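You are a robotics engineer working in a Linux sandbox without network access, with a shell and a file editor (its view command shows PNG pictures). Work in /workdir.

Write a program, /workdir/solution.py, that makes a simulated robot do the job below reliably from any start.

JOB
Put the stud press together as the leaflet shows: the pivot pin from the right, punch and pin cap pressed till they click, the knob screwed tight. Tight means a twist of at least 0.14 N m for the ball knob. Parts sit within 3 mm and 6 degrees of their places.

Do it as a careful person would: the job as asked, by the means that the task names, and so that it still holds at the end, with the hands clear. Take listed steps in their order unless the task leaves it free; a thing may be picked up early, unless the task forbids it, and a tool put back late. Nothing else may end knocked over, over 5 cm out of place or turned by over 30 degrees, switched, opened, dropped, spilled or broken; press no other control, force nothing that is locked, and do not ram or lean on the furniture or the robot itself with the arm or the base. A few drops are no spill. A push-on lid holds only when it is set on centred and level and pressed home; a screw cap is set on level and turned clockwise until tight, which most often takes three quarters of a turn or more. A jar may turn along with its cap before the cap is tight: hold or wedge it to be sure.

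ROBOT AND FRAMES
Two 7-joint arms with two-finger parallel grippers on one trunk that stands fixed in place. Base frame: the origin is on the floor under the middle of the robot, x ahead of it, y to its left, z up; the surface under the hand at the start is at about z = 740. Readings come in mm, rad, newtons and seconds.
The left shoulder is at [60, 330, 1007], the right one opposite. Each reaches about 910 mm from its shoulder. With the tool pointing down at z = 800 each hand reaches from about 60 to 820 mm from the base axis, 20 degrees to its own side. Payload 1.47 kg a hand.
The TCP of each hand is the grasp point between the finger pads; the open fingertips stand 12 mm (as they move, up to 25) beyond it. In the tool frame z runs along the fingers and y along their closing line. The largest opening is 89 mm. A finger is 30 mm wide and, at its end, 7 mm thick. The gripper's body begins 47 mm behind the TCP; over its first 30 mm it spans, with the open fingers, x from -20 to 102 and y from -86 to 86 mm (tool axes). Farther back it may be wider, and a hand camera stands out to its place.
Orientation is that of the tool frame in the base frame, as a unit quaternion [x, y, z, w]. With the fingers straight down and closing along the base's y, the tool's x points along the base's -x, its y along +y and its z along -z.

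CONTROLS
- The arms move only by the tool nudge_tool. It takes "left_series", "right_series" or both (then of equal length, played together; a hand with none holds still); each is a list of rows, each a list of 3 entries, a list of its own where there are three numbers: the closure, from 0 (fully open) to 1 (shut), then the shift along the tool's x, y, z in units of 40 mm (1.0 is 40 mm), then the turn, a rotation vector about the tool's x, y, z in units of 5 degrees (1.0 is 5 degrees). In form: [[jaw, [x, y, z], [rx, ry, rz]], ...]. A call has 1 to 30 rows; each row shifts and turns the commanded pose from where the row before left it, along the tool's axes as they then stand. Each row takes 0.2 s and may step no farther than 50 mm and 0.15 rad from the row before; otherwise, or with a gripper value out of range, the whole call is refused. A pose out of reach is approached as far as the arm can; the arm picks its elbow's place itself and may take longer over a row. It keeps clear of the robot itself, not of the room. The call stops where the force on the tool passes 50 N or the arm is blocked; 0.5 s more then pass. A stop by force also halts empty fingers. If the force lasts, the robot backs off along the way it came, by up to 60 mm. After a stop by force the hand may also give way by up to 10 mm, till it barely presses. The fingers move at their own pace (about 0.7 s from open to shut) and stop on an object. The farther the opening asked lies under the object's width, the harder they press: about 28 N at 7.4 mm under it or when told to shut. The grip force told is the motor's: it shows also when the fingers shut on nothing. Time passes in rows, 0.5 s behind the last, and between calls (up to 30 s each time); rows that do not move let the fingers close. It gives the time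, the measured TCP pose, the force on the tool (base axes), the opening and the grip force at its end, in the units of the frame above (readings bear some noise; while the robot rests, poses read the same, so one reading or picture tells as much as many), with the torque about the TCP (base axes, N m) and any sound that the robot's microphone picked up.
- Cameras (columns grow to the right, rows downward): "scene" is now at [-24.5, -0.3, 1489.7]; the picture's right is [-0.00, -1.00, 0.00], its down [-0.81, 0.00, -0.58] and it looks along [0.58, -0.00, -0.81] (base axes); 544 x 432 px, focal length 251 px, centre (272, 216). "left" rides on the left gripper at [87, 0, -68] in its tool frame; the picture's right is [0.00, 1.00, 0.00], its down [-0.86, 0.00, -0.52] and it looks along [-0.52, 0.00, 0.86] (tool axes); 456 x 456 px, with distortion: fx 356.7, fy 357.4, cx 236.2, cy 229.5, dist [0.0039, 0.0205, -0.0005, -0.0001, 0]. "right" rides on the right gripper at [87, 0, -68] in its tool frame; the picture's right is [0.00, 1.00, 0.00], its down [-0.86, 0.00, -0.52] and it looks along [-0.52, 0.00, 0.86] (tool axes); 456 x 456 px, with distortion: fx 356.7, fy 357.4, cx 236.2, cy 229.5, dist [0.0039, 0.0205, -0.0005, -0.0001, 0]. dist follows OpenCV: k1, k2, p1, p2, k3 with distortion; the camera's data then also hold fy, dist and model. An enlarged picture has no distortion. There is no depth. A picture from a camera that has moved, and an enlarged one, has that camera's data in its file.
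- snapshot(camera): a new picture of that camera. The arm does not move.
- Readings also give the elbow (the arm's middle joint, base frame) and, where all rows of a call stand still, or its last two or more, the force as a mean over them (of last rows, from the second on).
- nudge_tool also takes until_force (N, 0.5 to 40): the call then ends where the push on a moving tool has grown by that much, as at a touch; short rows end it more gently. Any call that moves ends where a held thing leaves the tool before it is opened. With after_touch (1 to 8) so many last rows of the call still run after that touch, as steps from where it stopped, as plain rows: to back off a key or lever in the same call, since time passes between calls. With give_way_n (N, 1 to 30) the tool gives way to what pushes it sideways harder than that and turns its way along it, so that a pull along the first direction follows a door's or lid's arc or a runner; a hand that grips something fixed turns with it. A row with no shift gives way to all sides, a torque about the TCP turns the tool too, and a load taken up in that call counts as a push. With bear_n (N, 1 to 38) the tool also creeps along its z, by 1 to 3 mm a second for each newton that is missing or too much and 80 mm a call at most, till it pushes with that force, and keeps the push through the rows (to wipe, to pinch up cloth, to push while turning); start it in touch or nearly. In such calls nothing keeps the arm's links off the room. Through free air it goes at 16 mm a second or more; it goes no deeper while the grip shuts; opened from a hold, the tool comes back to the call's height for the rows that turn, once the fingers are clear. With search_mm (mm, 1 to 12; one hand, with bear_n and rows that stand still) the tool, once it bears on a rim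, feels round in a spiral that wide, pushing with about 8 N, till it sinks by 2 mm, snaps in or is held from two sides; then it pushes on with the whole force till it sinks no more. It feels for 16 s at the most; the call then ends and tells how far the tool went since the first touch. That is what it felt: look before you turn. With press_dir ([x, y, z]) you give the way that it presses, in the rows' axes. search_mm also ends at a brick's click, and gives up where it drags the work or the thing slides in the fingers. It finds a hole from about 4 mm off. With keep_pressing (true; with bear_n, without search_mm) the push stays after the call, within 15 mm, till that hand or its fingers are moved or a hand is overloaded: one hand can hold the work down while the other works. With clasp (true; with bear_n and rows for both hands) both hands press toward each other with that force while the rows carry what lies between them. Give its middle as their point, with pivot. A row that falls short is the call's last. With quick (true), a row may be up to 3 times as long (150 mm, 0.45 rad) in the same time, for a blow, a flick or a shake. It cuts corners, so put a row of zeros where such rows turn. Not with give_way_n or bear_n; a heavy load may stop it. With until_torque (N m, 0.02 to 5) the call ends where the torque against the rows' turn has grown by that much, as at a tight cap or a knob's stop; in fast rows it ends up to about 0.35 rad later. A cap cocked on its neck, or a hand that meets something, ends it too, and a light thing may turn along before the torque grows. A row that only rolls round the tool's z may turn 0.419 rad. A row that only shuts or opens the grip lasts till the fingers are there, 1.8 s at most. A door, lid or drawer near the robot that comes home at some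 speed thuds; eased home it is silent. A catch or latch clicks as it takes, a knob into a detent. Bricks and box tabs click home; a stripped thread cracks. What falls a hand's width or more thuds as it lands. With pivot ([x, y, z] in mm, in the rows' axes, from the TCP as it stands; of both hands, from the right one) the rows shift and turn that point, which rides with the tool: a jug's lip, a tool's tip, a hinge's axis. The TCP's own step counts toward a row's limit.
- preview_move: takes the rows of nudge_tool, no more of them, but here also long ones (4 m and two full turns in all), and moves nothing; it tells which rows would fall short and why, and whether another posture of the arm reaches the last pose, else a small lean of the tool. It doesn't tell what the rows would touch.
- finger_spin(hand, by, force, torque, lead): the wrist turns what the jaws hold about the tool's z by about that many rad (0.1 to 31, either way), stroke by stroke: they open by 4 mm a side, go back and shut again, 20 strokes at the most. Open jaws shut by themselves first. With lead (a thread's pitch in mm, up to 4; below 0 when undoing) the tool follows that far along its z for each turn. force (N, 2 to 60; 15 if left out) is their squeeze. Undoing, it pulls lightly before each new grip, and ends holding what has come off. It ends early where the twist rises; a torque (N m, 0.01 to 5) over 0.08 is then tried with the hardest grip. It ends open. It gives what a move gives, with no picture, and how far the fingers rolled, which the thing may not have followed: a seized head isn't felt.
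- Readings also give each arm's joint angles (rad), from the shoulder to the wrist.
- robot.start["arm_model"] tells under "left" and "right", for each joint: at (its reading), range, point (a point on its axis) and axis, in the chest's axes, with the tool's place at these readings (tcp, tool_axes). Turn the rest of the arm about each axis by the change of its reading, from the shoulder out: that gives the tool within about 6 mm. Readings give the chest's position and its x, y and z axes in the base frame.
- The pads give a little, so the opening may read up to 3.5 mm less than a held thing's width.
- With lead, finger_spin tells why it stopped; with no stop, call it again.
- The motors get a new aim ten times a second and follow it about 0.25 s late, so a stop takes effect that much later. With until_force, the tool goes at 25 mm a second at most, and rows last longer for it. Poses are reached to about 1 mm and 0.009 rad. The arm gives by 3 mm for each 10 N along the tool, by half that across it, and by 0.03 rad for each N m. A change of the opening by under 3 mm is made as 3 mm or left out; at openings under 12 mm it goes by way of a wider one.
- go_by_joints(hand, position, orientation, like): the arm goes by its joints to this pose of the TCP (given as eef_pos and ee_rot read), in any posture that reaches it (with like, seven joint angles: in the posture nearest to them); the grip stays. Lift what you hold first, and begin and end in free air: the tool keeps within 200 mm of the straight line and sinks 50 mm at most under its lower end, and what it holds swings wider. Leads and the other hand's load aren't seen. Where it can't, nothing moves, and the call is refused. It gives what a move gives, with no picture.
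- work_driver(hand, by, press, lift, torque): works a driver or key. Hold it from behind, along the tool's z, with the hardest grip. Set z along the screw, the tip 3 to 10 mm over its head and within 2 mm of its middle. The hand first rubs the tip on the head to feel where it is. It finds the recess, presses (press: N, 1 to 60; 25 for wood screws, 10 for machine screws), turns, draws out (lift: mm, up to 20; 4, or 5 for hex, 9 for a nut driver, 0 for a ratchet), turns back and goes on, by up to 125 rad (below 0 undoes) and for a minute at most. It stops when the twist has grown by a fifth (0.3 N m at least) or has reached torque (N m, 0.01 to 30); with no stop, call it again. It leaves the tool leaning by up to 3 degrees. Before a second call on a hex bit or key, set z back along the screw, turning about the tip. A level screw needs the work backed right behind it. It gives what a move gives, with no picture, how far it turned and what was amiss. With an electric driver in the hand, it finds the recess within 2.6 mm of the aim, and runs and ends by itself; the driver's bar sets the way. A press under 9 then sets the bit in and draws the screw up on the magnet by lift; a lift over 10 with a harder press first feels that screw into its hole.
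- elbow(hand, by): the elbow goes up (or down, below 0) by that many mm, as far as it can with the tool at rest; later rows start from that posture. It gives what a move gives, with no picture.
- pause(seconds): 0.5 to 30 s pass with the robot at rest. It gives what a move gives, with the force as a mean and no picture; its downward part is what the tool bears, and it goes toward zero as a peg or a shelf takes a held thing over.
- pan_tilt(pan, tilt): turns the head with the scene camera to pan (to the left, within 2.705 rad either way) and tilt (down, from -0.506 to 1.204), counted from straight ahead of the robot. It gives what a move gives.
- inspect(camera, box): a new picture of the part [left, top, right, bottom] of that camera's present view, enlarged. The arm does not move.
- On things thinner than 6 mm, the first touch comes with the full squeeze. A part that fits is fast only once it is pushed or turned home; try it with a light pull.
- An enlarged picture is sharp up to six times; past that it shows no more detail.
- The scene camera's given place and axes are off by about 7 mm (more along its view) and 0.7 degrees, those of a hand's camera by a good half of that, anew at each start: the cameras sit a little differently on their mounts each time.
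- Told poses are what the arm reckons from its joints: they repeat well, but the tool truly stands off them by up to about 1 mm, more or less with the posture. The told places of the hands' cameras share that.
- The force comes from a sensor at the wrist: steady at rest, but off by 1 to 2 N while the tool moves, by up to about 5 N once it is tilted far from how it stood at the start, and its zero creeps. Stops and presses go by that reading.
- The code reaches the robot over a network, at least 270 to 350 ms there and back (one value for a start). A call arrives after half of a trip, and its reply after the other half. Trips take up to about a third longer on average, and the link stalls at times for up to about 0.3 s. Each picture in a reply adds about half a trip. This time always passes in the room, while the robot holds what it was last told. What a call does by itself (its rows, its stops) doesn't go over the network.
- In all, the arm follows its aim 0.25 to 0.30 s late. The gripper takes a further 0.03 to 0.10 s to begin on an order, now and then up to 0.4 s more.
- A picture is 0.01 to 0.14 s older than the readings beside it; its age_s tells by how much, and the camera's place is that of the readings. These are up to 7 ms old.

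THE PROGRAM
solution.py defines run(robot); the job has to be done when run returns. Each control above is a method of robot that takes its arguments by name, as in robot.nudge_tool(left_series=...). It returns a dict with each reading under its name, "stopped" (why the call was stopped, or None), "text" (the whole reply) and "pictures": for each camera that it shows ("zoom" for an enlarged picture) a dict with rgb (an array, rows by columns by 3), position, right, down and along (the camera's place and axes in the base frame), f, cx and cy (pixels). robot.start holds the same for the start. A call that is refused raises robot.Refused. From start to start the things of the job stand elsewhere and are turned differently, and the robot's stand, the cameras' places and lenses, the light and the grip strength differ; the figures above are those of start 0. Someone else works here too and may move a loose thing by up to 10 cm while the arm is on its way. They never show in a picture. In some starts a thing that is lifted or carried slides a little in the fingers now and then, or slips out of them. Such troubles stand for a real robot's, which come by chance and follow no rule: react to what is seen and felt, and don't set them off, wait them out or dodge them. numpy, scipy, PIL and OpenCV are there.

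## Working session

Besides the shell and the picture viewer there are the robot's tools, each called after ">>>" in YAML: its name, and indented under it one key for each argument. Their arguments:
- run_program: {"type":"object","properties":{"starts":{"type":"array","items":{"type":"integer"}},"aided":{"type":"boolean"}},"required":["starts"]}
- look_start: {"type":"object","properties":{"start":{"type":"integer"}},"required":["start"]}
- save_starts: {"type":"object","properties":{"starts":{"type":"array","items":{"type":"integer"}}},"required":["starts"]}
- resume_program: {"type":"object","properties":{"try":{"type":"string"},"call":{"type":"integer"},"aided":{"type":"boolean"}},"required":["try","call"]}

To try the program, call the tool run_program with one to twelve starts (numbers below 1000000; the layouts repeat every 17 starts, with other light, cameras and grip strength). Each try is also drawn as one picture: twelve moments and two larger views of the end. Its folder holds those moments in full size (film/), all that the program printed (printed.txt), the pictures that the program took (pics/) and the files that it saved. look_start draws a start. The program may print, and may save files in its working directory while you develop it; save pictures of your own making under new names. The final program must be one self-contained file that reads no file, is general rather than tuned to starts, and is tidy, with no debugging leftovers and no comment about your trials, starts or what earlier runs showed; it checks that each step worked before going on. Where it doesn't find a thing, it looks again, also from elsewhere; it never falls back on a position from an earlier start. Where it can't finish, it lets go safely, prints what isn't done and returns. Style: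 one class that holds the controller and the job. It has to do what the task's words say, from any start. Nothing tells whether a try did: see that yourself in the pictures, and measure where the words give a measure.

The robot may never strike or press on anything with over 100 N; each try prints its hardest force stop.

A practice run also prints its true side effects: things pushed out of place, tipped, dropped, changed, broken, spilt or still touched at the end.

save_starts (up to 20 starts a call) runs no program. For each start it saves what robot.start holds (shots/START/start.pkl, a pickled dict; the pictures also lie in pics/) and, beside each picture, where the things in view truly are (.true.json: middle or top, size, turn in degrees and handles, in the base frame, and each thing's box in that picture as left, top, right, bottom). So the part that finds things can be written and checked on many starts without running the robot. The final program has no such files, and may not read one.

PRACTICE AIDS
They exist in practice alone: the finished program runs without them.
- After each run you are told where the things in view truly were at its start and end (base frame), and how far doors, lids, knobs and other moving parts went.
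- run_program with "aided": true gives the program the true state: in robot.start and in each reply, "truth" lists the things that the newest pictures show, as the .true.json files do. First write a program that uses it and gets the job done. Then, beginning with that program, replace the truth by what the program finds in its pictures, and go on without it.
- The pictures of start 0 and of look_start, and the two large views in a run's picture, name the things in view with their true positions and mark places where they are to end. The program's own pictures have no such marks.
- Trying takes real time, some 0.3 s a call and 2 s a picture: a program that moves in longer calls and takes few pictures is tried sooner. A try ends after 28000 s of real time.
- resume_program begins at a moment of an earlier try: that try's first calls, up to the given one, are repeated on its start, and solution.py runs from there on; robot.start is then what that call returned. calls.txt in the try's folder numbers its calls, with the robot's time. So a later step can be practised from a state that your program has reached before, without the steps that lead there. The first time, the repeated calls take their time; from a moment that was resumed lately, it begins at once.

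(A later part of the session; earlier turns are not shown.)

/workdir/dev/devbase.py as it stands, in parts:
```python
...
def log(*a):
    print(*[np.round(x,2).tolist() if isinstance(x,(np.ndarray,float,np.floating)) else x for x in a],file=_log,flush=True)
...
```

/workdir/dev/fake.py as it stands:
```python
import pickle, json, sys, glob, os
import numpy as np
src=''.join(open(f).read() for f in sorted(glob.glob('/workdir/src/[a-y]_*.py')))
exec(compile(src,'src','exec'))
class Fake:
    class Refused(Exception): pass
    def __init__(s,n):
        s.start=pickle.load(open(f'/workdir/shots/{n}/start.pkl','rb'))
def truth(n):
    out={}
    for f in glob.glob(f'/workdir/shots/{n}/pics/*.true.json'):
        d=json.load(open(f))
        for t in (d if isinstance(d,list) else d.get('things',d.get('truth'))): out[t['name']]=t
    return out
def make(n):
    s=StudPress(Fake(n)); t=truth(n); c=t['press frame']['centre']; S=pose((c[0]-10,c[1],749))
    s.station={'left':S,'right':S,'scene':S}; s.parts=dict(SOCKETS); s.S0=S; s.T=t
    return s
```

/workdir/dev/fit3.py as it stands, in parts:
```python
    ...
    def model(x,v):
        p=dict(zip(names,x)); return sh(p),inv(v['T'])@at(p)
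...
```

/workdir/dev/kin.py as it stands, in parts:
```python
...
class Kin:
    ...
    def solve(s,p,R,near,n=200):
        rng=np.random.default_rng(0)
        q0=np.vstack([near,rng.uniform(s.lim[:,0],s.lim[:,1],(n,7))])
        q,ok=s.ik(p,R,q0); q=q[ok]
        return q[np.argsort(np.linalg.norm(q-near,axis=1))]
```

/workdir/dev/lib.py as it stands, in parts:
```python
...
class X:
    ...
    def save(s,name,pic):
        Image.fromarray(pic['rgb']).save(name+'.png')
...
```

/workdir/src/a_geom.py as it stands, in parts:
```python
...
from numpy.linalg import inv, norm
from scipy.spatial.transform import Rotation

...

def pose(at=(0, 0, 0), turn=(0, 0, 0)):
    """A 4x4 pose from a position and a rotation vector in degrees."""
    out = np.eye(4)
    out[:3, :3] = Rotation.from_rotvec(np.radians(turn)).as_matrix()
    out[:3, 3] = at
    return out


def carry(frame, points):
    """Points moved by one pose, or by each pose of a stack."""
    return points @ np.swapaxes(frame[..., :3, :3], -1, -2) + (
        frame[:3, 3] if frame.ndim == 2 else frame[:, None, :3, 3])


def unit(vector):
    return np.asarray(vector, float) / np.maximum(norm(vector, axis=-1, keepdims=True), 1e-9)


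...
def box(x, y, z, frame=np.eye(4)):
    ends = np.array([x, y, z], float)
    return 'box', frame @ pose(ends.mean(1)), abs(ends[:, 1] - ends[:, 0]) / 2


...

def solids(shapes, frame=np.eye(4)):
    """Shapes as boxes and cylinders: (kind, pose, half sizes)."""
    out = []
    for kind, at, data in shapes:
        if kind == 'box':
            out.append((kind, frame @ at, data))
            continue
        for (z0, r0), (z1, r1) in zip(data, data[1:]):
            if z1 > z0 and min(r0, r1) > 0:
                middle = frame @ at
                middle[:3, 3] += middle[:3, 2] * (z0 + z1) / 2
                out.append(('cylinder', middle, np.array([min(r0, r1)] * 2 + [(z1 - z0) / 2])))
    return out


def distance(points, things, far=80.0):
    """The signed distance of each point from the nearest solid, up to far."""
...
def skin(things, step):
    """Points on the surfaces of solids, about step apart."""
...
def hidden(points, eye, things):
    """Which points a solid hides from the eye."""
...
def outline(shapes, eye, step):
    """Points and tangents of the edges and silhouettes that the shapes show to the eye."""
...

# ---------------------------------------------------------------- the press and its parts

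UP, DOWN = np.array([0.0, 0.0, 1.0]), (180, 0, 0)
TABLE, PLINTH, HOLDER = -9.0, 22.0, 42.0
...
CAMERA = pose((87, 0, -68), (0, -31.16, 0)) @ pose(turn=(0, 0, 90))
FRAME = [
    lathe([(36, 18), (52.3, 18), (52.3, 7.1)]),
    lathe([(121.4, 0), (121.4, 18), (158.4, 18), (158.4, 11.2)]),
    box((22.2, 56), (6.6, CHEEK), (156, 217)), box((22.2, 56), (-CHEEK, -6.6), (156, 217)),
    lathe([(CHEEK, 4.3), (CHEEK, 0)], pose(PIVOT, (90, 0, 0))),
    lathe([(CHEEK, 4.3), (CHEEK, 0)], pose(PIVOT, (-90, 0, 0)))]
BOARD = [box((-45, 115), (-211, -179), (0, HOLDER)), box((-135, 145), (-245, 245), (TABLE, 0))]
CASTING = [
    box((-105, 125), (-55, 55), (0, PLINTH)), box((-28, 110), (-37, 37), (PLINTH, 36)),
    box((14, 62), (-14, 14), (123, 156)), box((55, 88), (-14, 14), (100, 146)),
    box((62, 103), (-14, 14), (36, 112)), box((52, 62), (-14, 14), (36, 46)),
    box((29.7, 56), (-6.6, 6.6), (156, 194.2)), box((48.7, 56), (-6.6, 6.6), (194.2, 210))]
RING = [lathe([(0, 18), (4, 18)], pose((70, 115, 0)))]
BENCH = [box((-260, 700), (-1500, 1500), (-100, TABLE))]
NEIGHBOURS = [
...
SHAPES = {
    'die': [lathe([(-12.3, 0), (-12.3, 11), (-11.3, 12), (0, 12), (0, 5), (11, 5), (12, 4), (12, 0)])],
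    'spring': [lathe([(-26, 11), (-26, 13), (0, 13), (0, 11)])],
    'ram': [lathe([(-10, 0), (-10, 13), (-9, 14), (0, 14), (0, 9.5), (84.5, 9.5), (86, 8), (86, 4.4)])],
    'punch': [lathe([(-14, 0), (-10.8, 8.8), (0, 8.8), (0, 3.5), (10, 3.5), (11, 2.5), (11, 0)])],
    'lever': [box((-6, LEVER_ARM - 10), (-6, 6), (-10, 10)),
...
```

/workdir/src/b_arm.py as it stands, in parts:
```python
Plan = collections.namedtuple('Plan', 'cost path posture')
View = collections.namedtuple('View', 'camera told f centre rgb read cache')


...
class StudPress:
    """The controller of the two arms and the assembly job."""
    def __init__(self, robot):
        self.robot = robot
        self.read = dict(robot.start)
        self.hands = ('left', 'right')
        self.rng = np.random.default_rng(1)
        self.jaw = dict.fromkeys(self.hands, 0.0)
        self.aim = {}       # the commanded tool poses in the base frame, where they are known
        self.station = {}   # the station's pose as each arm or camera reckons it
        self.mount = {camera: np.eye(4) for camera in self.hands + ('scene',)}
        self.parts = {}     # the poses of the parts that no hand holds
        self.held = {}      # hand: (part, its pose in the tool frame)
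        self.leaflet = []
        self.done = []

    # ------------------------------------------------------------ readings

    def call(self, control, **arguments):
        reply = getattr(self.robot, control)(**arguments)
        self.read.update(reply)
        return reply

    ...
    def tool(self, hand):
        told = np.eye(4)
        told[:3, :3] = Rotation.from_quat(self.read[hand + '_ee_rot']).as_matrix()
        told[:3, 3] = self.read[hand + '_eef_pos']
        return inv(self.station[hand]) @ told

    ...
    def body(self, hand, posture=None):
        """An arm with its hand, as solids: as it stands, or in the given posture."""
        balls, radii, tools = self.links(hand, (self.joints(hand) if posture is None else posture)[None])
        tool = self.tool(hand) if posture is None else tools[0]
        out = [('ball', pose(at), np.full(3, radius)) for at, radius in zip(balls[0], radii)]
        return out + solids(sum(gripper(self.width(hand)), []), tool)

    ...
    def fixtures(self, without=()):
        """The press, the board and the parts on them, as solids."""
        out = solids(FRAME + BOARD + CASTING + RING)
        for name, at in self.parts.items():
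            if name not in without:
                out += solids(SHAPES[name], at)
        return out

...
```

View /tmp/m.png

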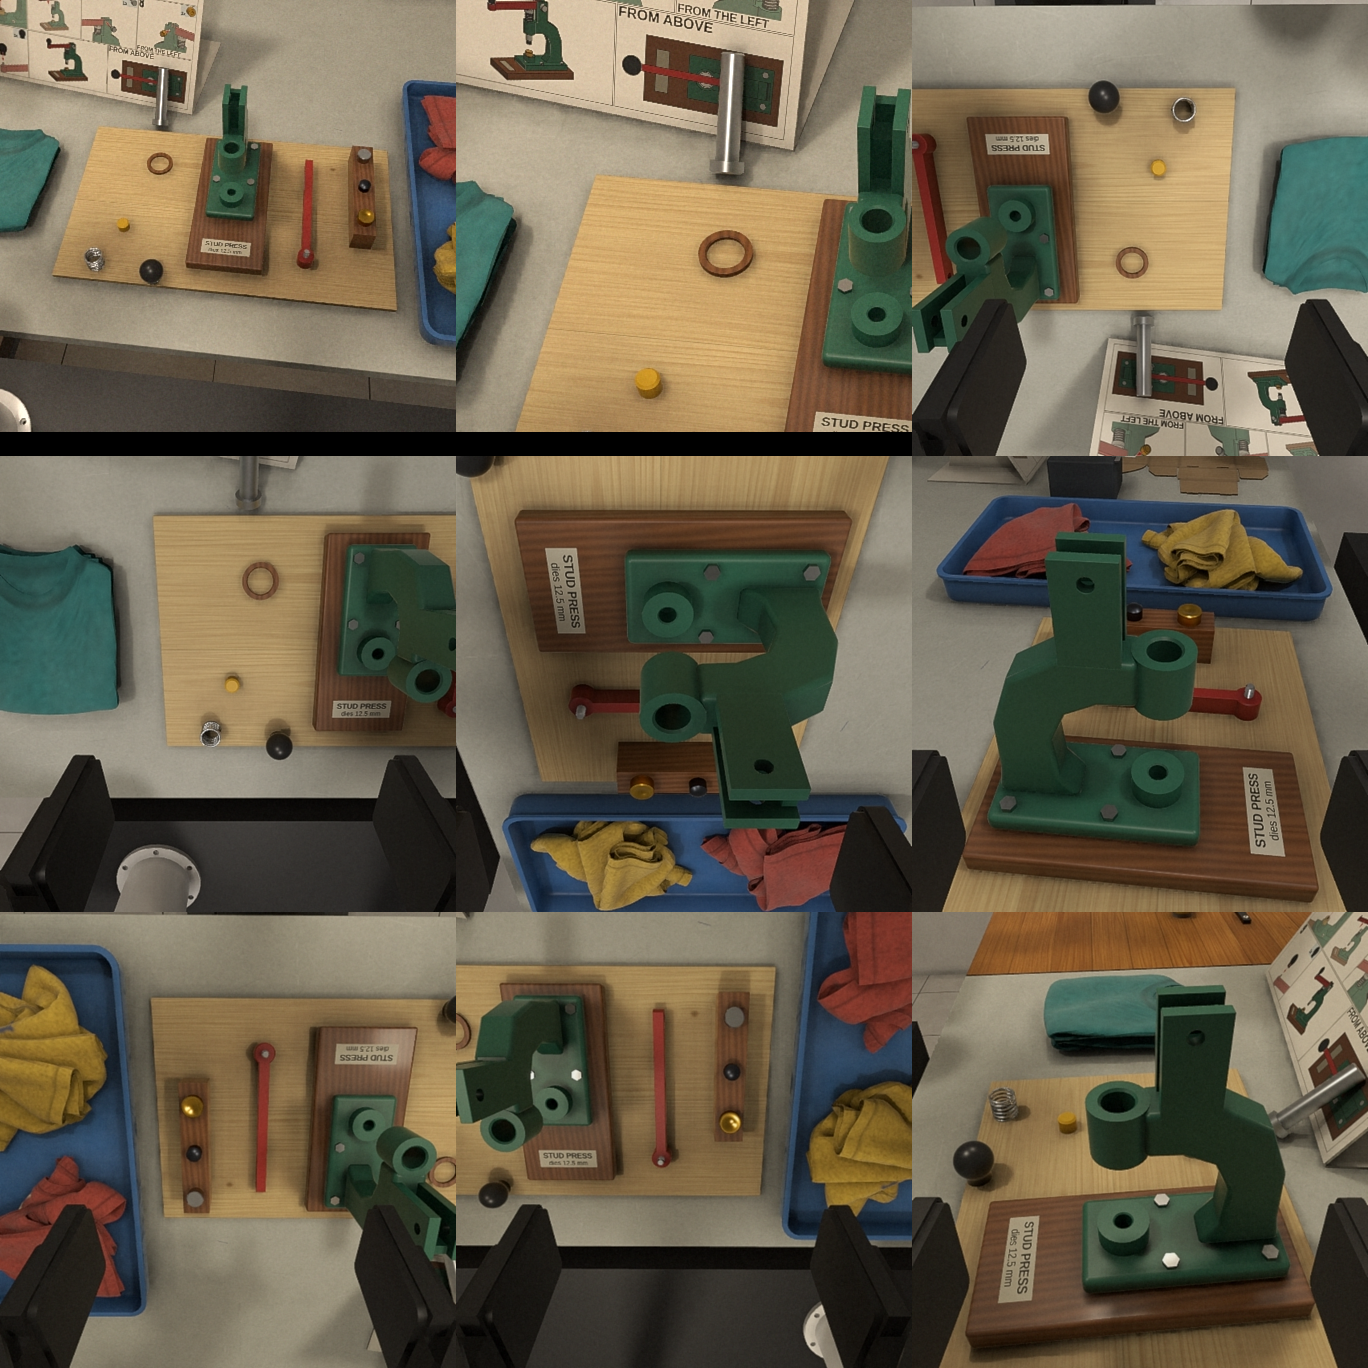

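```bash
cd /workdir && python3 - <<'EOF'
p='/workdir/src/a_geom.py'; s=open(p).read()
old=s[s.index("def pose("):s.index("def carry(")]
s=s.replace(old,'''def pose(at=(0, 0, 0), turn=(0, 0, 0)):
    """A 4x4 pose from a position and a rotation vector in degrees, or a stack of such poses."""
    out = np.zeros(np.broadcast_shapes(np.shape(at), np.shape(turn))[:-1] + (4, 4))
    out[..., :3, :3] = Rotation.from_rotvec(np.radians(turn)).as_matrix()
    out[..., :3, 3], out[..., 3, 3] = at, 1
    return out


''')
s=s.replace('''def solids(shapes, frame=np.eye(4)):''','''def moved(things, frame):
    return [(kind, frame @ at, data) for kind, at, data in things]


def solids(shapes, frame=np.eye(4)):''')
s=s.replace('''# ---------------------------------------------------------------- the press and its parts
''','''# ---------------------------------------------------------------- pictures

class Picture:
    """One undistorted picture with its camera's data and the maps that are derived from it."""

    def __init__(self, camera, data, arms):
        self.camera, self.arms = camera, arms
        self.told = pose(data['position'])
        self.told[:3, :3] = Rotation.from_matrix(np.c_[data['right'], data['down'], data['along']]).as_matrix()
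        self.f, self.centre = float(data['f']), np.array([data['cx'], data['cy']], np.float32) - 0.5
        self.rgb = cv2.GaussianBlur(np.array(data['rgb'], np.float32), (0, 0), 0.8) + 2
        self.image = np.sqrt(self.rgb * (120 / np.median(self.rgb))) * 16
        self.size = np.array(self.rgb.shape[1::-1])
        self.maps = {}

    def project(self, points):
        return points[..., :2] / np.maximum(points[..., 2:], 1) * self.f + self.centre

    def inside(self, pixels, margin=0):
        return ((pixels > margin) & (pixels < self.size - 1 - margin)).all(-1)

    def sample(self, values, pixels):
        """A map's values at some pixels; the map's border stands for all that lies outside."""
        x, y = (np.clip(pixels[..., i] + 0.5, 0, self.size[i] - 1).astype(np.int32) for i in (0, 1))
        return values.reshape((-1,) + values.shape[2:]).take(y * self.size[0] + x, axis=0)

    def edges(self, blur):
        """The edges' directions as doubled angles, spread over about blur pixels."""
        blur = 1.5 ** round(np.log(np.clip(blur, 0.7, 25)) / np.log(1.5))
        if 'edges' not in self.maps:
            x, y = (cv2.Sobel(self.image, -1, i, 1 - i, scale=1 / 8) for i in (1, 0))
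            xx, yy, xy = (x * x).sum(2), (y * y).sum(2), (x * y).sum(2)
            self.maps['edges'] = np.dstack([yy - xx, -2 * xy]) / (cv2.dilate(xx + yy, np.ones((3, 3))) + 25)[..., None]
        if blur not in self.maps:
            near, wide = (cv2.GaussianBlur(self.maps['edges'], (0, 0), blur * k) for k in (1, 3))
            spread = (near - 0.6 * wide) * 1.3 * np.hypot(1, blur)
            spread /= np.maximum(norm(spread, axis=2, keepdims=True), 1)
            spread[[0, -1]] = spread[:, [0, -1]] = 0
            self.maps[blur] = spread.astype(np.float32)
        return self.maps[blur]

    def tint(self, colour):
        """How much each pixel looks like a colour, from 0 to 1."""
        if colour not in self.maps:
            r, g, b = np.log(self.rgb / np.median(self.rgb)).transpose(2, 0, 1)
            sign = {'red': np.minimum(r - g, r - b) - 0.65, 'green': np.minimum(g - r - 0.2, g - b),
                    'yellow': np.minimum(g - b - 0.8, g - r + 0.75), 'white': np.minimum(b + 0.3, b - r + 0.5),
                    'black': np.minimum(-0.7 - np.maximum(r, g), 0.45 - abs(r - g)), 'steel': 1 + 0 * r}[colour]
            self.maps[colour] = cv2.GaussianBlur(np.clip(sign * 3 + 0.5, 0, 1), (0, 0), 1.5)
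        return self.maps[colour]

    def nearest_edges(self, pixels, normals, reach):
        """How far along its normal each pixel lies from an edge, and how clear that edge is."""
        steps = np.arange(-reach - 1, reach + 1.1, 0.5)
        profile = 0
        for aside in (-2, 0, 2):
            at = pixels[:, None] + normals[:, None] * steps[:, None] + normals[:, None, ::-1] * [aside, -aside]
            profile += cv2.remap(self.image, at.astype(np.float32), None, cv2.INTER_CUBIC,
                                 borderMode=cv2.BORDER_REPLICATE) / 3
        slope = norm(profile[:, 2:] - profile[:, :-2], axis=2)
        before, here, after, steps = slope[:, :-2], slope[:, 1:-1], slope[:, 2:], steps[2:-2]
        peaks = (here >= before) * (here > after) * np.minimum(here, 12)
        best = np.arange(len(pixels)), (peaks * np.exp(-1.4 * (steps / reach) ** 2)).argmax(1)
        bend = np.minimum(before - 2 * here + after, -1e-6)
        return steps[best[1]] + np.clip(0.25 * (before - after)[best] / bend[best], -0.5, 0.5), peaks[best] / 12


# ---------------------------------------------------------------- the press and its parts
''')
s+='''
# What the eye goes by: shapes, colour, points that have this colour, and the tilts at which a thing rests.
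LOOKS = {
    'press': (FRAME + BOARD + CASTING[:1], 'green', [(0, 0, 140), (20, 0, 36), (40, 10, 180)], [0]),
    'leaflet': (LEAFLET[:1], 'white', [(-78, y, 10) for y in (-200, -100, 0, 100, 200)], [0]),
    'lever': (SHAPES['lever'], 'red', [(x, 0, 0) for x in (10, 60, 110, 150)], [180, 90, -90]),
    'knob': (SHAPES['knob'], 'black', [(0, 0, -22)], [180, 107]),
    'cap': (SHAPES['cap'], 'yellow', [(5, 0, -8), (0, 5, -8), (0, -5, -8)], [180, 0, 90]),
    'ram': (SHAPES['ram'], 'steel', [(0, 0, 38)], [0, 93, 65, 45, 180]),
    'spring': (SHAPES['spring'], 'steel', [(0, 0, -13)], [180, 90]),
    'die': (SHAPES['die'], 'yellow', [(0, 0, -6)], [0, 90, 120]),
    'punch': (SHAPES['punch'], 'black', [(0, 0, -6)], [90, 115]),
    'pin': (SHAPES['pin'], 'steel', [(0, 0, -6)], [0, 100])}
ROUND = [name for name in SHAPES if name != 'lever']
'''
s=s.replace("BENCH = [","""LEAFLET = [box((0, 1), (-210, 210), (0, 297), pose((-96, 0, 0), (0, 26.8, 0))), box((-50, 97), (-210, 210), (0, 80)),
           box((0, 80), (-210, 210), (80, 180))]
BENCH = [""")
open(p,'w').write(s)
p='/workdir/src/b_arm.py'; s=open(p).read()
s=s.replace("View = collections.namedtuple('View', 'camera told f centre rgb read cache')\n","")
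s=s.replace("        self.leaflet = []\n","        self.leaflet = []\n        self.views = []     # pictures in which the loose parts still lie as they do now\n        self.templates = {}\n")
open(p,'w').write(s)
EOF
cat > src/c_eye.py <<'EOF'

    # ------------------------------------------------------------ seeing

    def eye(self, view):
        """The pose of the camera that took a picture."""
        return inv(self.station[view.camera]) @ view.told @ self.mount[view.camera]

    def look(self, camera, point=None, radius=None):
        """A picture without distortion, enlarged round a point if one is given."""
        plain = Picture(camera, self.robot.start['pictures'][camera], [])
        middle = half = plain.size / 2
        if point is not None:
            eye = self.eye(plain) if camera == 'scene' else self.tool(camera) @ CAMERA @ self.mount[camera]
            ahead = carry(inv(eye), np.array(point, float))
            half = np.clip(plain.f * radius / max(ahead[2], 1) * half / half.min(), half / 6, half)
            middle = np.clip(plain.project(ahead), half, plain.size - half)
        corners = np.round([middle - half, middle + half]).astype(int).ravel().tolist()
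        data = self.call('inspect', camera=camera, box=corners)['pictures']['zoom']
        return Picture(camera, data, sum((moved(self.body(hand), self.station[hand]) for hand in self.hands), []))

    def screens(self, view, without=()):
        """All that may hide something in a picture."""
        arms = [thing for thing in view.arms if distance(view.told[None, :3, 3], [thing])[0] > 12]
        return moved(arms, inv(self.station[view.camera])) + self.fixtures(without)

    def template(self, name, direction, count):
        """About count points, with tangents, of a thing's outline as seen from a direction."""
        key = name, *direction, count
        if key not in self.templates:
            shapes, _, marks, _ = LOOKS[name]
            points, tangents = outline(shapes, np.mean(marks, 0) + unit(direction) * 700, 1.5)
            chosen = np.linspace(0, len(points) - 1, count).astype(int)
            self.templates[key] = points[chosen].astype(np.float32), tangents[chosen].astype(np.float32)
        return self.templates[key]

    def match(self, name, poses, view, blur, count=60):
        """How well a picture shows a thing at each pose: 1 where all of its edges and its colour are there."""
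        _, colour, marks, _ = LOOKS[name]
        score, poses = np.zeros(len(poses)), (inv(self.eye(view)) @ poses).astype(np.float32)
        middles = carry(poses, np.mean(marks, 0)[None])[:, 0]
        shown = np.flatnonzero(view.inside(view.project(middles), -60) & (middles[:, 2] > 30))
        poses, middles = poses[shown], middles[shown]
        toward = -unit(np.einsum('nij,ni->nj', poses[:, :3, :3], middles))
        if name in ROUND:
            poses = poses @ pose(turn=np.degrees(np.arctan2(toward[:, 1:2], toward[:, :1])) * UP).astype(np.float32)
            toward = np.c_[norm(toward[:, :2], axis=1), 0 * shown, toward[:, 2]]
        hue = view.sample(view.tint(colour), view.project(carry(poses, np.array(marks, np.float32)))).mean(1)
        groups = np.round(toward * 6).astype(int)
        codes = np.where(hue > 0.1, (groups + 6) @ [1, 13, 169], -1)
        for code in np.unique(codes[codes >= 0]):
            chosen = np.flatnonzero(codes == code)
            points, tangents = self.template(name, groups[chosen[0]], count)
            points, tangents = carry(poses[chosen], points), tangents @ poses[chosen, :3, :3].transpose(0, 2, 1)
            x, y = (tangents[..., i] * points[..., 2] - points[..., i] * tangents[..., 2] for i in (0, 1))
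            edges = view.sample(view.edges(blur * view.f / np.median(middles[chosen, 2])), view.project(points))
            agreed = (edges[..., 0] * (x * x - y * y) + edges[..., 1] * 2 * x * y) / (x * x + y * y + 1e-3)
            score[shown[chosen]] = agreed.mean(1) * np.minimum(0.2 + hue[chosen] * 1.3, 1)
        return score

    def narrow(self, name, poses, views, stages):
        """Jitters and selects poses in stages of (blur, kept, shift, turn); the best one and its scores."""
        middle = np.mean(LOOKS[name][2], 0)
        for blur, kept, shift, turn in stages:
            poses = np.repeat(poses, max(1, 4000 // len(poses)), axis=0)
            jitter = self.rng.normal(size=(2, len(poses), 3)) * self.rng.uniform(0, 1.3, (len(poses), 1))
            middles = carry(poses, middle[None])[:, 0]
            poses = pose(middles + jitter[0] * shift, jitter[1] * turn) @ pose(-middles) @ poses
            scores = np.array([self.match(name, poses, view, blur) for view in views]).T
            best = np.argsort(-(np.maximum(scores - 0.1, 0) ** 2).sum(1))[:kept]
            poses, scores = poses[best], scores[best]
        return poses[0], scores[0]

    def fit(self, views, shapes, model, leeway, without=(), reaches=(5, 3, 2, 2)):
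        """Parameters, expected within leeway of 0, that lay the shapes' edges on those of the pictures.

        model(parameters, k) is the shapes' pose in the frame of camera k.  Also tells the share of
        the visible edges that was found in each picture.
        """
        leeway = np.array(leeway, float)
        found = np.zeros(len(leeway))
        screens = [moved(self.screens(view, without), inv(self.eye(view))) for view in views]
        for reach in reaches:
            slopes, offsets, weights, owners = [], [], [], []
            for k, view in enumerate(views):
                at = model(found, k)
                step = 5 * norm(carry(at, shapes[0][1][:3, 3])) / view.f
                points, tangents = outline(shapes, inv(at)[:3, 3], step)
                ahead = carry(at, points)
                seen = view.inside(view.project(ahead), 4) & (ahead[:, 2] > 30) & ~hidden(ahead, np.zeros(3), screens[k])
                if not seen.any():
                    continue
                points, pixels = points[seen], view.project(ahead[seen])
                normals = unit(view.project(carry(at, points + 0.1 * tangents[seen])) - pixels)[:, ::-1] * [1, -1]
                offset, clear = view.nearest_edges(pixels, normals, reach)
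                slope = np.array([((view.project(carry(model(found + 0.01 * nudge, k), points)) - pixels)
                                   * normals).sum(1) / 0.01 for nudge in np.eye(len(found))]).T
                for values, new in zip((slopes, offsets, weights, owners),
                                       (slope, offset + slope @ found, clear, np.full(len(clear), k))):
                    values.append(new)
            if not slopes:
                return found, np.zeros(len(views))
            slopes, offsets, weights, owners = map(np.concatenate, (slopes, offsets, weights, owners))
            for scale in (reach / 2, reach / 3, reach / 3):
                weighted = slopes.T * weights / (1 + ((offsets - slopes @ found) / scale) ** 2) * 0.3
                found = np.linalg.solve(weighted @ slopes + np.diag(leeway ** -2), weighted @ offsets)
        good = (abs(offsets - slopes @ found) < 1.2) & (weights > 0.15)
        return found, np.bincount(owners, good, len(views)) / np.maximum(np.bincount(owners, None, len(views)), 20)

    def ground(self, points):
        """The height of what lies under some points."""
        height = np.full(len(points), TABLE)
        for _, at, half in BOARD + CASTING[:2]:
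            over = (abs(points[:, :2] - at[:2, 3]) < half[:2]).all(1)
            height[over] = np.maximum(height[over], at[2, 3] + half[2])
        return height

    def resting(self, name, spots, yaws, heights=None):
        """The poses in which a thing may rest with its middle over some spots."""
        shapes, _, marks, tilts = LOOKS[name]
        out = []
        for tilt in tilts:
            for yaw in yaws[:1] if name in ROUND and tilt % 180 == 0 else yaws:
                at = pose(turn=(0, 0, yaw)) @ pose(turn=(tilt, 0, 0)) @ pose(-np.mean(marks, 0))
                points = skin(solids(shapes, at), 6)
                foot = points[points[:, 2] < points[:, 2].min() + 1].mean(0)
                floor = self.ground(spots + foot[:2]) - points[:, 2].min() if heights is None else heights
                out.append(pose(np.c_[spots, floor + 0 * spots[:, 0]]) @ at)
        return np.concatenate(out)

    def search(self, name, views, poses, blur=4.0):
        """The best of many poses, bettered, and how well each picture shows it."""
        scores = sum(np.maximum(self.match(name, poses, view, blur, 36) - 0.1, 0) ** 2 for view in views)
        poses = poses[np.argsort(-scores)[:400]]
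        spin = 200 / np.ptp(skin(solids(LOOKS[name][0]), 30), axis=0).max() * blur / 4
        return self.narrow(name, poses, views, [
            (blur * size, kept, np.array([1, 1, 0.4]) * blur * size, np.array([1.2, 1.2, 2]) * spin * size)
            for size, kept in ((0.75, 200), (0.5, 60), (0.35, 20), (0.25, 1))])
EOF
cat > dev/offl.py <<'EOF'
exec(open('/workdir/dev/fake.py').read())
import time
from PIL import Image
np.set_printoptions(precision=2,suppress=True,linewidth=170)
NAMES={'cup die':'die','return spring':'spring','press ram':'ram','stud punch':'punch','press lever':'lever','pivot pin':'pin','pin cap':'cap','ball knob':'knob','stud press leaflet':'leaflet','press frame':'press'}
def load(n,run='016'):
    st,V,T=pickle.load(open(f'/workdir/runs/{run}_start{n}/views.pkl','rb'))
    r=Fake(0); r.start=st; s=StudPress(r); T={NAMES[k]:v for k,v in T.items() if k in NAMES}
    c=T['press']['centre']; S=s.S0=pose((c[0]-10,c[1],749)); s.T=T
    s.station={k:S for k in ('left','right','scene')}; P=[]
    for cam,told,f,c,rgb,read,_ in V:
        s.read=read
        P.append(Picture(cam,dict(position=told[:3,3],right=told[:3,0],down=told[:3,1],along=told[:3,2],f=f,cx=c[0]+.5,cy=c[1]+.5,rgb=rgb),sum((moved(s.body(h),S) for h in s.hands),[])))
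        P[-1].raw=rgb; P[-1].tool={h:S@s.tool(h) for h in s.hands}
    return s,P
def draw(s,view,items,crop=None,scale=2,without=()):
    im=cv2.resize(np.ascontiguousarray(getattr(view,'raw',view.rgb.astype(np.uint8))),None,fx=scale,fy=scale,interpolation=cv2.INTER_CUBIC)
    E=s.eye(view)
    for shapes,at in items:
        p,_=outline(shapes,(inv(at)@E)[:3,3],2.0); p=carry(at,p); p=p[~hidden(p,E[:3,3],s.screens(view,without))]
        for u in (view.project(carry(inv(E),p))+.5)*scale-.5:
            if 0<=u[0]<im.shape[1]-1 and 0<=u[1]<im.shape[0]-1: im[int(u[1]+.5),int(u[0]+.5)]=(255,0,255)
    if crop is not None:
        u=(view.project(carry(inv(E),np.array(crop[0],float)))*scale).astype(int); r=crop[1]
        im=np.array(Image.fromarray(im).crop((u[0]-r,u[1]-r,u[0]+r,u[1]+r)))
    return im
def sheet(ims,cols,out='/tmp/m.png'):
    w=max(i.shape[1] for i in ims); h=max(i.shape[0] for i in ims)
    M=Image.new('RGB',(w*cols,h*((len(ims)+cols-1)//cols)))
    for k,i in enumerate(ims): M.paste(Image.fromarray(i),(w*(k%cols),h*(k//cols)))
    M.save(out)
EOF
cat > /tmp/t1.py <<'EOF'
exec(open('/workdir/dev/offl.py').read())
for n in (17,20,25,26,28,31):
    s,P=load(n); t=time.time()
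    s.station={k:pose((0,0,749)) for k in s.station}
    spots=np.mgrid[250:800:12,-400:400:12].reshape(2,-1).T
    at,sc=s.search('press',P[:1],s.resting('press',spots,np.arange(-24,25,4),heights=119),10)
    print(n,(inv(s.S0)@s.station['scene']@at)[:3,3],Rotation.from_matrix(at[:3,:3]).as_rotvec(degrees=True),sc,f'{time.time()-t:.1f}')
EOF
python3 /tmp/t1.py
```

```text
17 [-2.44  3.71 -4.48] [ 0.51  0.7  -0.06] [0.44] 0.8
20 [-11.07   8.59  -5.5 ] [ 0.57 -0.49  1.04] [0.51] 0.7
25 [ 2.43  4.02 -1.11] [-0.17  0.7  -0.48] [0.52] 0.7
26 [12.37 -4.89 -2.31] [ 0.2  -0.3   0.18] [0.52] 0.6
28 [-7.12  1.57 -2.24] [0.51 0.33 1.23] [0.57] 0.8
31 [ 5.05 11.79  0.67] [-0.49 -0.99  1.75] [0.5] 0.8
```

```bash
cd /workdir && cat >> src/c_eye.py <<'EOF'

    def refine(self, shapes, at, views, shift, turn, middle=(0, 0, 0), without=()):
        """A pose bettered by the pictures' edges, within so many mm and degrees along the station's axes."""
        eyes, middle = [inv(self.eye(view)) for view in views], carry(at, np.array(middle, float))

        def changed(by):
            return pose(middle + by[:3], by[3:]) @ pose(-middle) @ at

        found, shares = self.fit(views, shapes, lambda by, k: eyes[k] @ changed(by), np.r_[shift, turn], without)
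        return changed(found), shares

    def calibrate(self, view, doubt):
        """Measures the press in one more picture and adjusts that camera's mount and station to all of them."""
        camera = view.camera
        at, _ = self.narrow('press', np.eye(4)[None], [view], [
            (doubt * size, kept, doubt * size, doubt * size / 8) for size, kept in ((1, 60), (0.5, 20), (0.25, 5), (0.1, 1))])
        ahead, before = inv(self.eye(view)) @ at, self.station[camera]
        self.station[camera] = view.told @ self.mount[camera] @ ahead
        at, shares = self.refine(LOOKS['press'][0], np.eye(4), [view], [5] * 3, [2] * 3, (0, 0, 100))
        self.station[camera] = before
        if shares[0] < 0.45:
            return False
        self.sightings[camera].append((view.told, ahead @ at))
        corners = np.array([[0, -60, 30], [0, 60, 30], [-40, 0, 180], [80, 0, 200], [60, 0, 0]], float)
        leeway = np.array([1e3] * 3 + [0.15, 0.15, 90] + [4] * 3 + [0.5] * 3)
        level = pose(before[:3, 3], UP * np.degrees(np.arctan2(before[1, 0], before[0, 0])))

        def misfit(by):
            self.station[camera], self.mount[camera] = level @ pose(by[:3], by[3:6]), pose(by[6:9], by[9:])
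            return np.concatenate([by / leeway] + [
                (carry(inv(told @ self.mount[camera]) @ self.station[camera], corners) - carry(ahead, corners)).ravel() / 0.8
                for told, ahead in self.sightings[camera]])

        self.resid = misfit(least_squares(misfit, np.zeros(12)).x), shares
        return True
EOF
sed -i 's/^from scipy.spatial.transform import Rotation/from scipy.optimize import least_squares\nfrom scipy.spatial.transform import Rotation/' src/a_geom.py
sed -i 's/^        self.parts = {}     #/        self.sightings = {camera: [] for camera in self.mount}\n&/' src/b_arm.py
cat >> dev/offl.py <<'EOF'
def calib(s,P,show=False):
    s.station={k:pose((0,0,749)) for k in s.station}
    spots=np.mgrid[250:800:12,-400:400:12].reshape(2,-1).T
    at,sc=s.search('press',P[:1],s.resting('press',spots,np.arange(-24,25,4),heights=119),10)
    s.station['scene']=s.station['scene']@at
    ok=[s.calibrate(P[1],5)]; sh=[s.resid[1][0]]
    for h,i in (('right',6),('left',10)):
        s.station[h]=s.station['scene']
        for k in range(4):
            ok.append(s.calibrate(P[i+k],(12,6,4,3)[k])); sh.append(s.resid[1][0])
        if show:
            D=inv(s.S0)@s.station[h]; M=s.mount[h]
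            print('  ',h,D[:3,3],Rotation.from_matrix(D[:3,:3]).as_rotvec(degrees=True),'mount',M[:3,3],Rotation.from_matrix(M[:3,:3]).as_rotvec(degrees=True),'res',(s.resid[0][12:].reshape(4,5,3).mean(1)*.8).round(1).tolist())
    if show: print(all(ok),np.array(sh))
EOF
cat > /tmp/t1.py <<'EOF'
exec(open('/workdir/dev/offl.py').read())
for n in (17,20,25,26,28,31):
    s,P=load(n); t=time.time(); calib(s,P,True); print(n,f'{time.time()-t:.1f}')
    pickle.dump((s.station,s.mount),open(f'/tmp/cal{n}.pkl','wb'))
EOF
python3 /tmp/t1.py
```

```text
   right [ 0.27 -0.93 -1.64] [-0.27  0.08 -0.13] mount [-4.17  2.78  1.59] [-0.05  0.55  0.27] res [[-0.4, 0.2, -1.1], [0.2, 0.4, -0.7], [-0.0, -0.7, 1.3], [0.2, 0.2, 0.5]]
   left [ 2.05 -0.04 -1.29] [0.05 0.11 0.22] mount [ 4.81  0.06 -1.66] [-0.27 -0.82  0.08] res [[0.5, 0.0, -0.9], [0.8, -0.3, 1.4], [-0.5, 0.2, -1.6], [-0.8, 0.1, 1.2]]
True [0.99 0.93 0.93 0.8  0.84 0.93 0.85 0.82 0.84]
17 3.7
   right [-0.27 -0.73 -1.51] [-0.36  0.1   0.21] mount [ 2.15 -0.56 -8.52] [ 0.   -0.15  0.  ] res [[-0.1, -0.1, -0.3], [0.1, -0.0, -0.3], [0.0, -0.1, 0.2], [0.1, 0.2, 0.3]]
   left [ 1.33  1.19 -0.93] [0.19 0.12 0.18] mount [2.24 1.53 1.14] [ 0.04 -0.08 -0.31] res [[0.3, -0.0, -1.0], [-0.5, 0.3, -0.9], [0.2, -0.6, 0.4], [-0.1, 0.3, 1.5]]
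True [0.96 0.92 0.89 0.86 0.82 0.96 0.92 0.8  0.76]
20 3.5
   right [-0.81 -0.83 -1.69] [-0.4   0.09  0.11] mount [ 0.57  1.05 -1.41] [0.4  0.13 0.03] res [[-0.6, -0.2, -0.9], [0.1, -0.1, -0.6], [0.2, -0.1, 0.8], [0.3, 0.4, 0.7]]
   left [ 0.01 -0.74 -0.61] [0.23 0.14 0.11] mount [0.48 0.18 3.53] [-0.11 -0.33  0.06] res [[0.9, -0.4, -2.2], [-0.8, -0.1, -1.2], [0.2, -0.3, 0.9], [-0.3, 0.8, 2.5]]
True [0.95 0.93 0.92 0.89 0.82 0.81 0.89 0.78 0.7 ]
25 3.5
   right [ 0.67  0.17 -1.75] [-0.26 -0.01  0.  ] mount [  0.9    0.35 -18.1 ] [-0.09  0.27 -0.26] res [[-0.1, 0.1, -0.6], [-0.0, 0.3, -0.3], [-0.1, -0.6, -0.1], [0.1, 0.2, 0.9]]
   left [ 0.66 -2.3  -0.81] [ 0.1  -0.   -0.11] mount [-1.99 -0.03 -5.98] [ 0.35 -0.15 -0.1 ] res [[0.4, -0.3, -0.9], [-0.3, -0.1, -0.6], [0.0, -0.1, 0.0], [-0.2, 0.4, 1.4]]
True [0.94 0.9  0.9  0.83 0.81 0.92 0.9  0.82 0.82]
26 3.3
   right [-0.83 -0.38 -1.28] [-0.14  0.04  0.11] mount [-1.1   0.62 -2.42] [-0.19  0.03 -0.1 ] res [[-0.6, -0.2, -1.0], [0.3, 0.1, -1.0], [0.0, -0.2, 1.3], [0.3, 0.4, 0.6]]
   left [ 1.42 -1.14 -0.  ] [0.09 0.02 0.01] mount [ 5.23 -5.17 -1.13] [-0.5  -0.81  0.32] res [[0.5, 0.2, -0.6], [1.3, -0.1, 2.0], [-0.7, 0.2, -1.1], [-1.1, -0.3, -0.3]]
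True [0.94 0.95 0.93 0.79 0.72 0.81 0.86 0.78 0.79]
28 3.4
   right [ 0.51  1.48 -2.06] [-0.27  0.09 -0.06] mount [1.24 1.12 0.08] [ 0.18  0.31 -0.26] res [[-0.7, -0.4, -0.7], [0.3, -0.3, -0.8], [0.2, 0.3, 1.1], [0.2, 0.4, 0.4]]
   left [-0.86  1.39 -0.95] [ 0.16  0.1  -0.05] mount [ 5.62 -4.57 10.11] [-0.11 -0.84  0.36] res [[0.8, 0.3, -1.2], [1.2, -0.1, 1.8], [-0.7, -0.1, -0.9], [-1.2, -0.1, 0.5]]
True [0.97 0.97 0.92 0.82 0.82 0.93 0.87 0.86 0.79]
31 3.6
```

```bash
cd /workdir && cat > /tmp/t1.py <<'EOF'
exec(open('/workdir/dev/offl.py').read())
s,P=load(31); s.station,s.mount=pickle.load(open('/tmp/cal31.pkl','rb'))
ims=[]
for i in (10,11,12,13):
    at,sh=s.refine(LOOKS['press'][0],np.eye(4),[P[i]],[5]*3,[2]*3,(0,0,100))
    ims.append(draw(s,P[i],[(LOOKS['press'][0]+RING,at)],scale=1.6))
sheet(ims,2)
print(s.T['press'])
EOF
python3 /tmp/t1.py
```

```text
{'name': 'press frame', 'centre': [530.0, -40.0, 857.0], 'size': [110.0, 230.0, 217.0], 'yaw': -90.0, 'tilt': 0, 'foot_top_z': [749.0, 966.0]}
```

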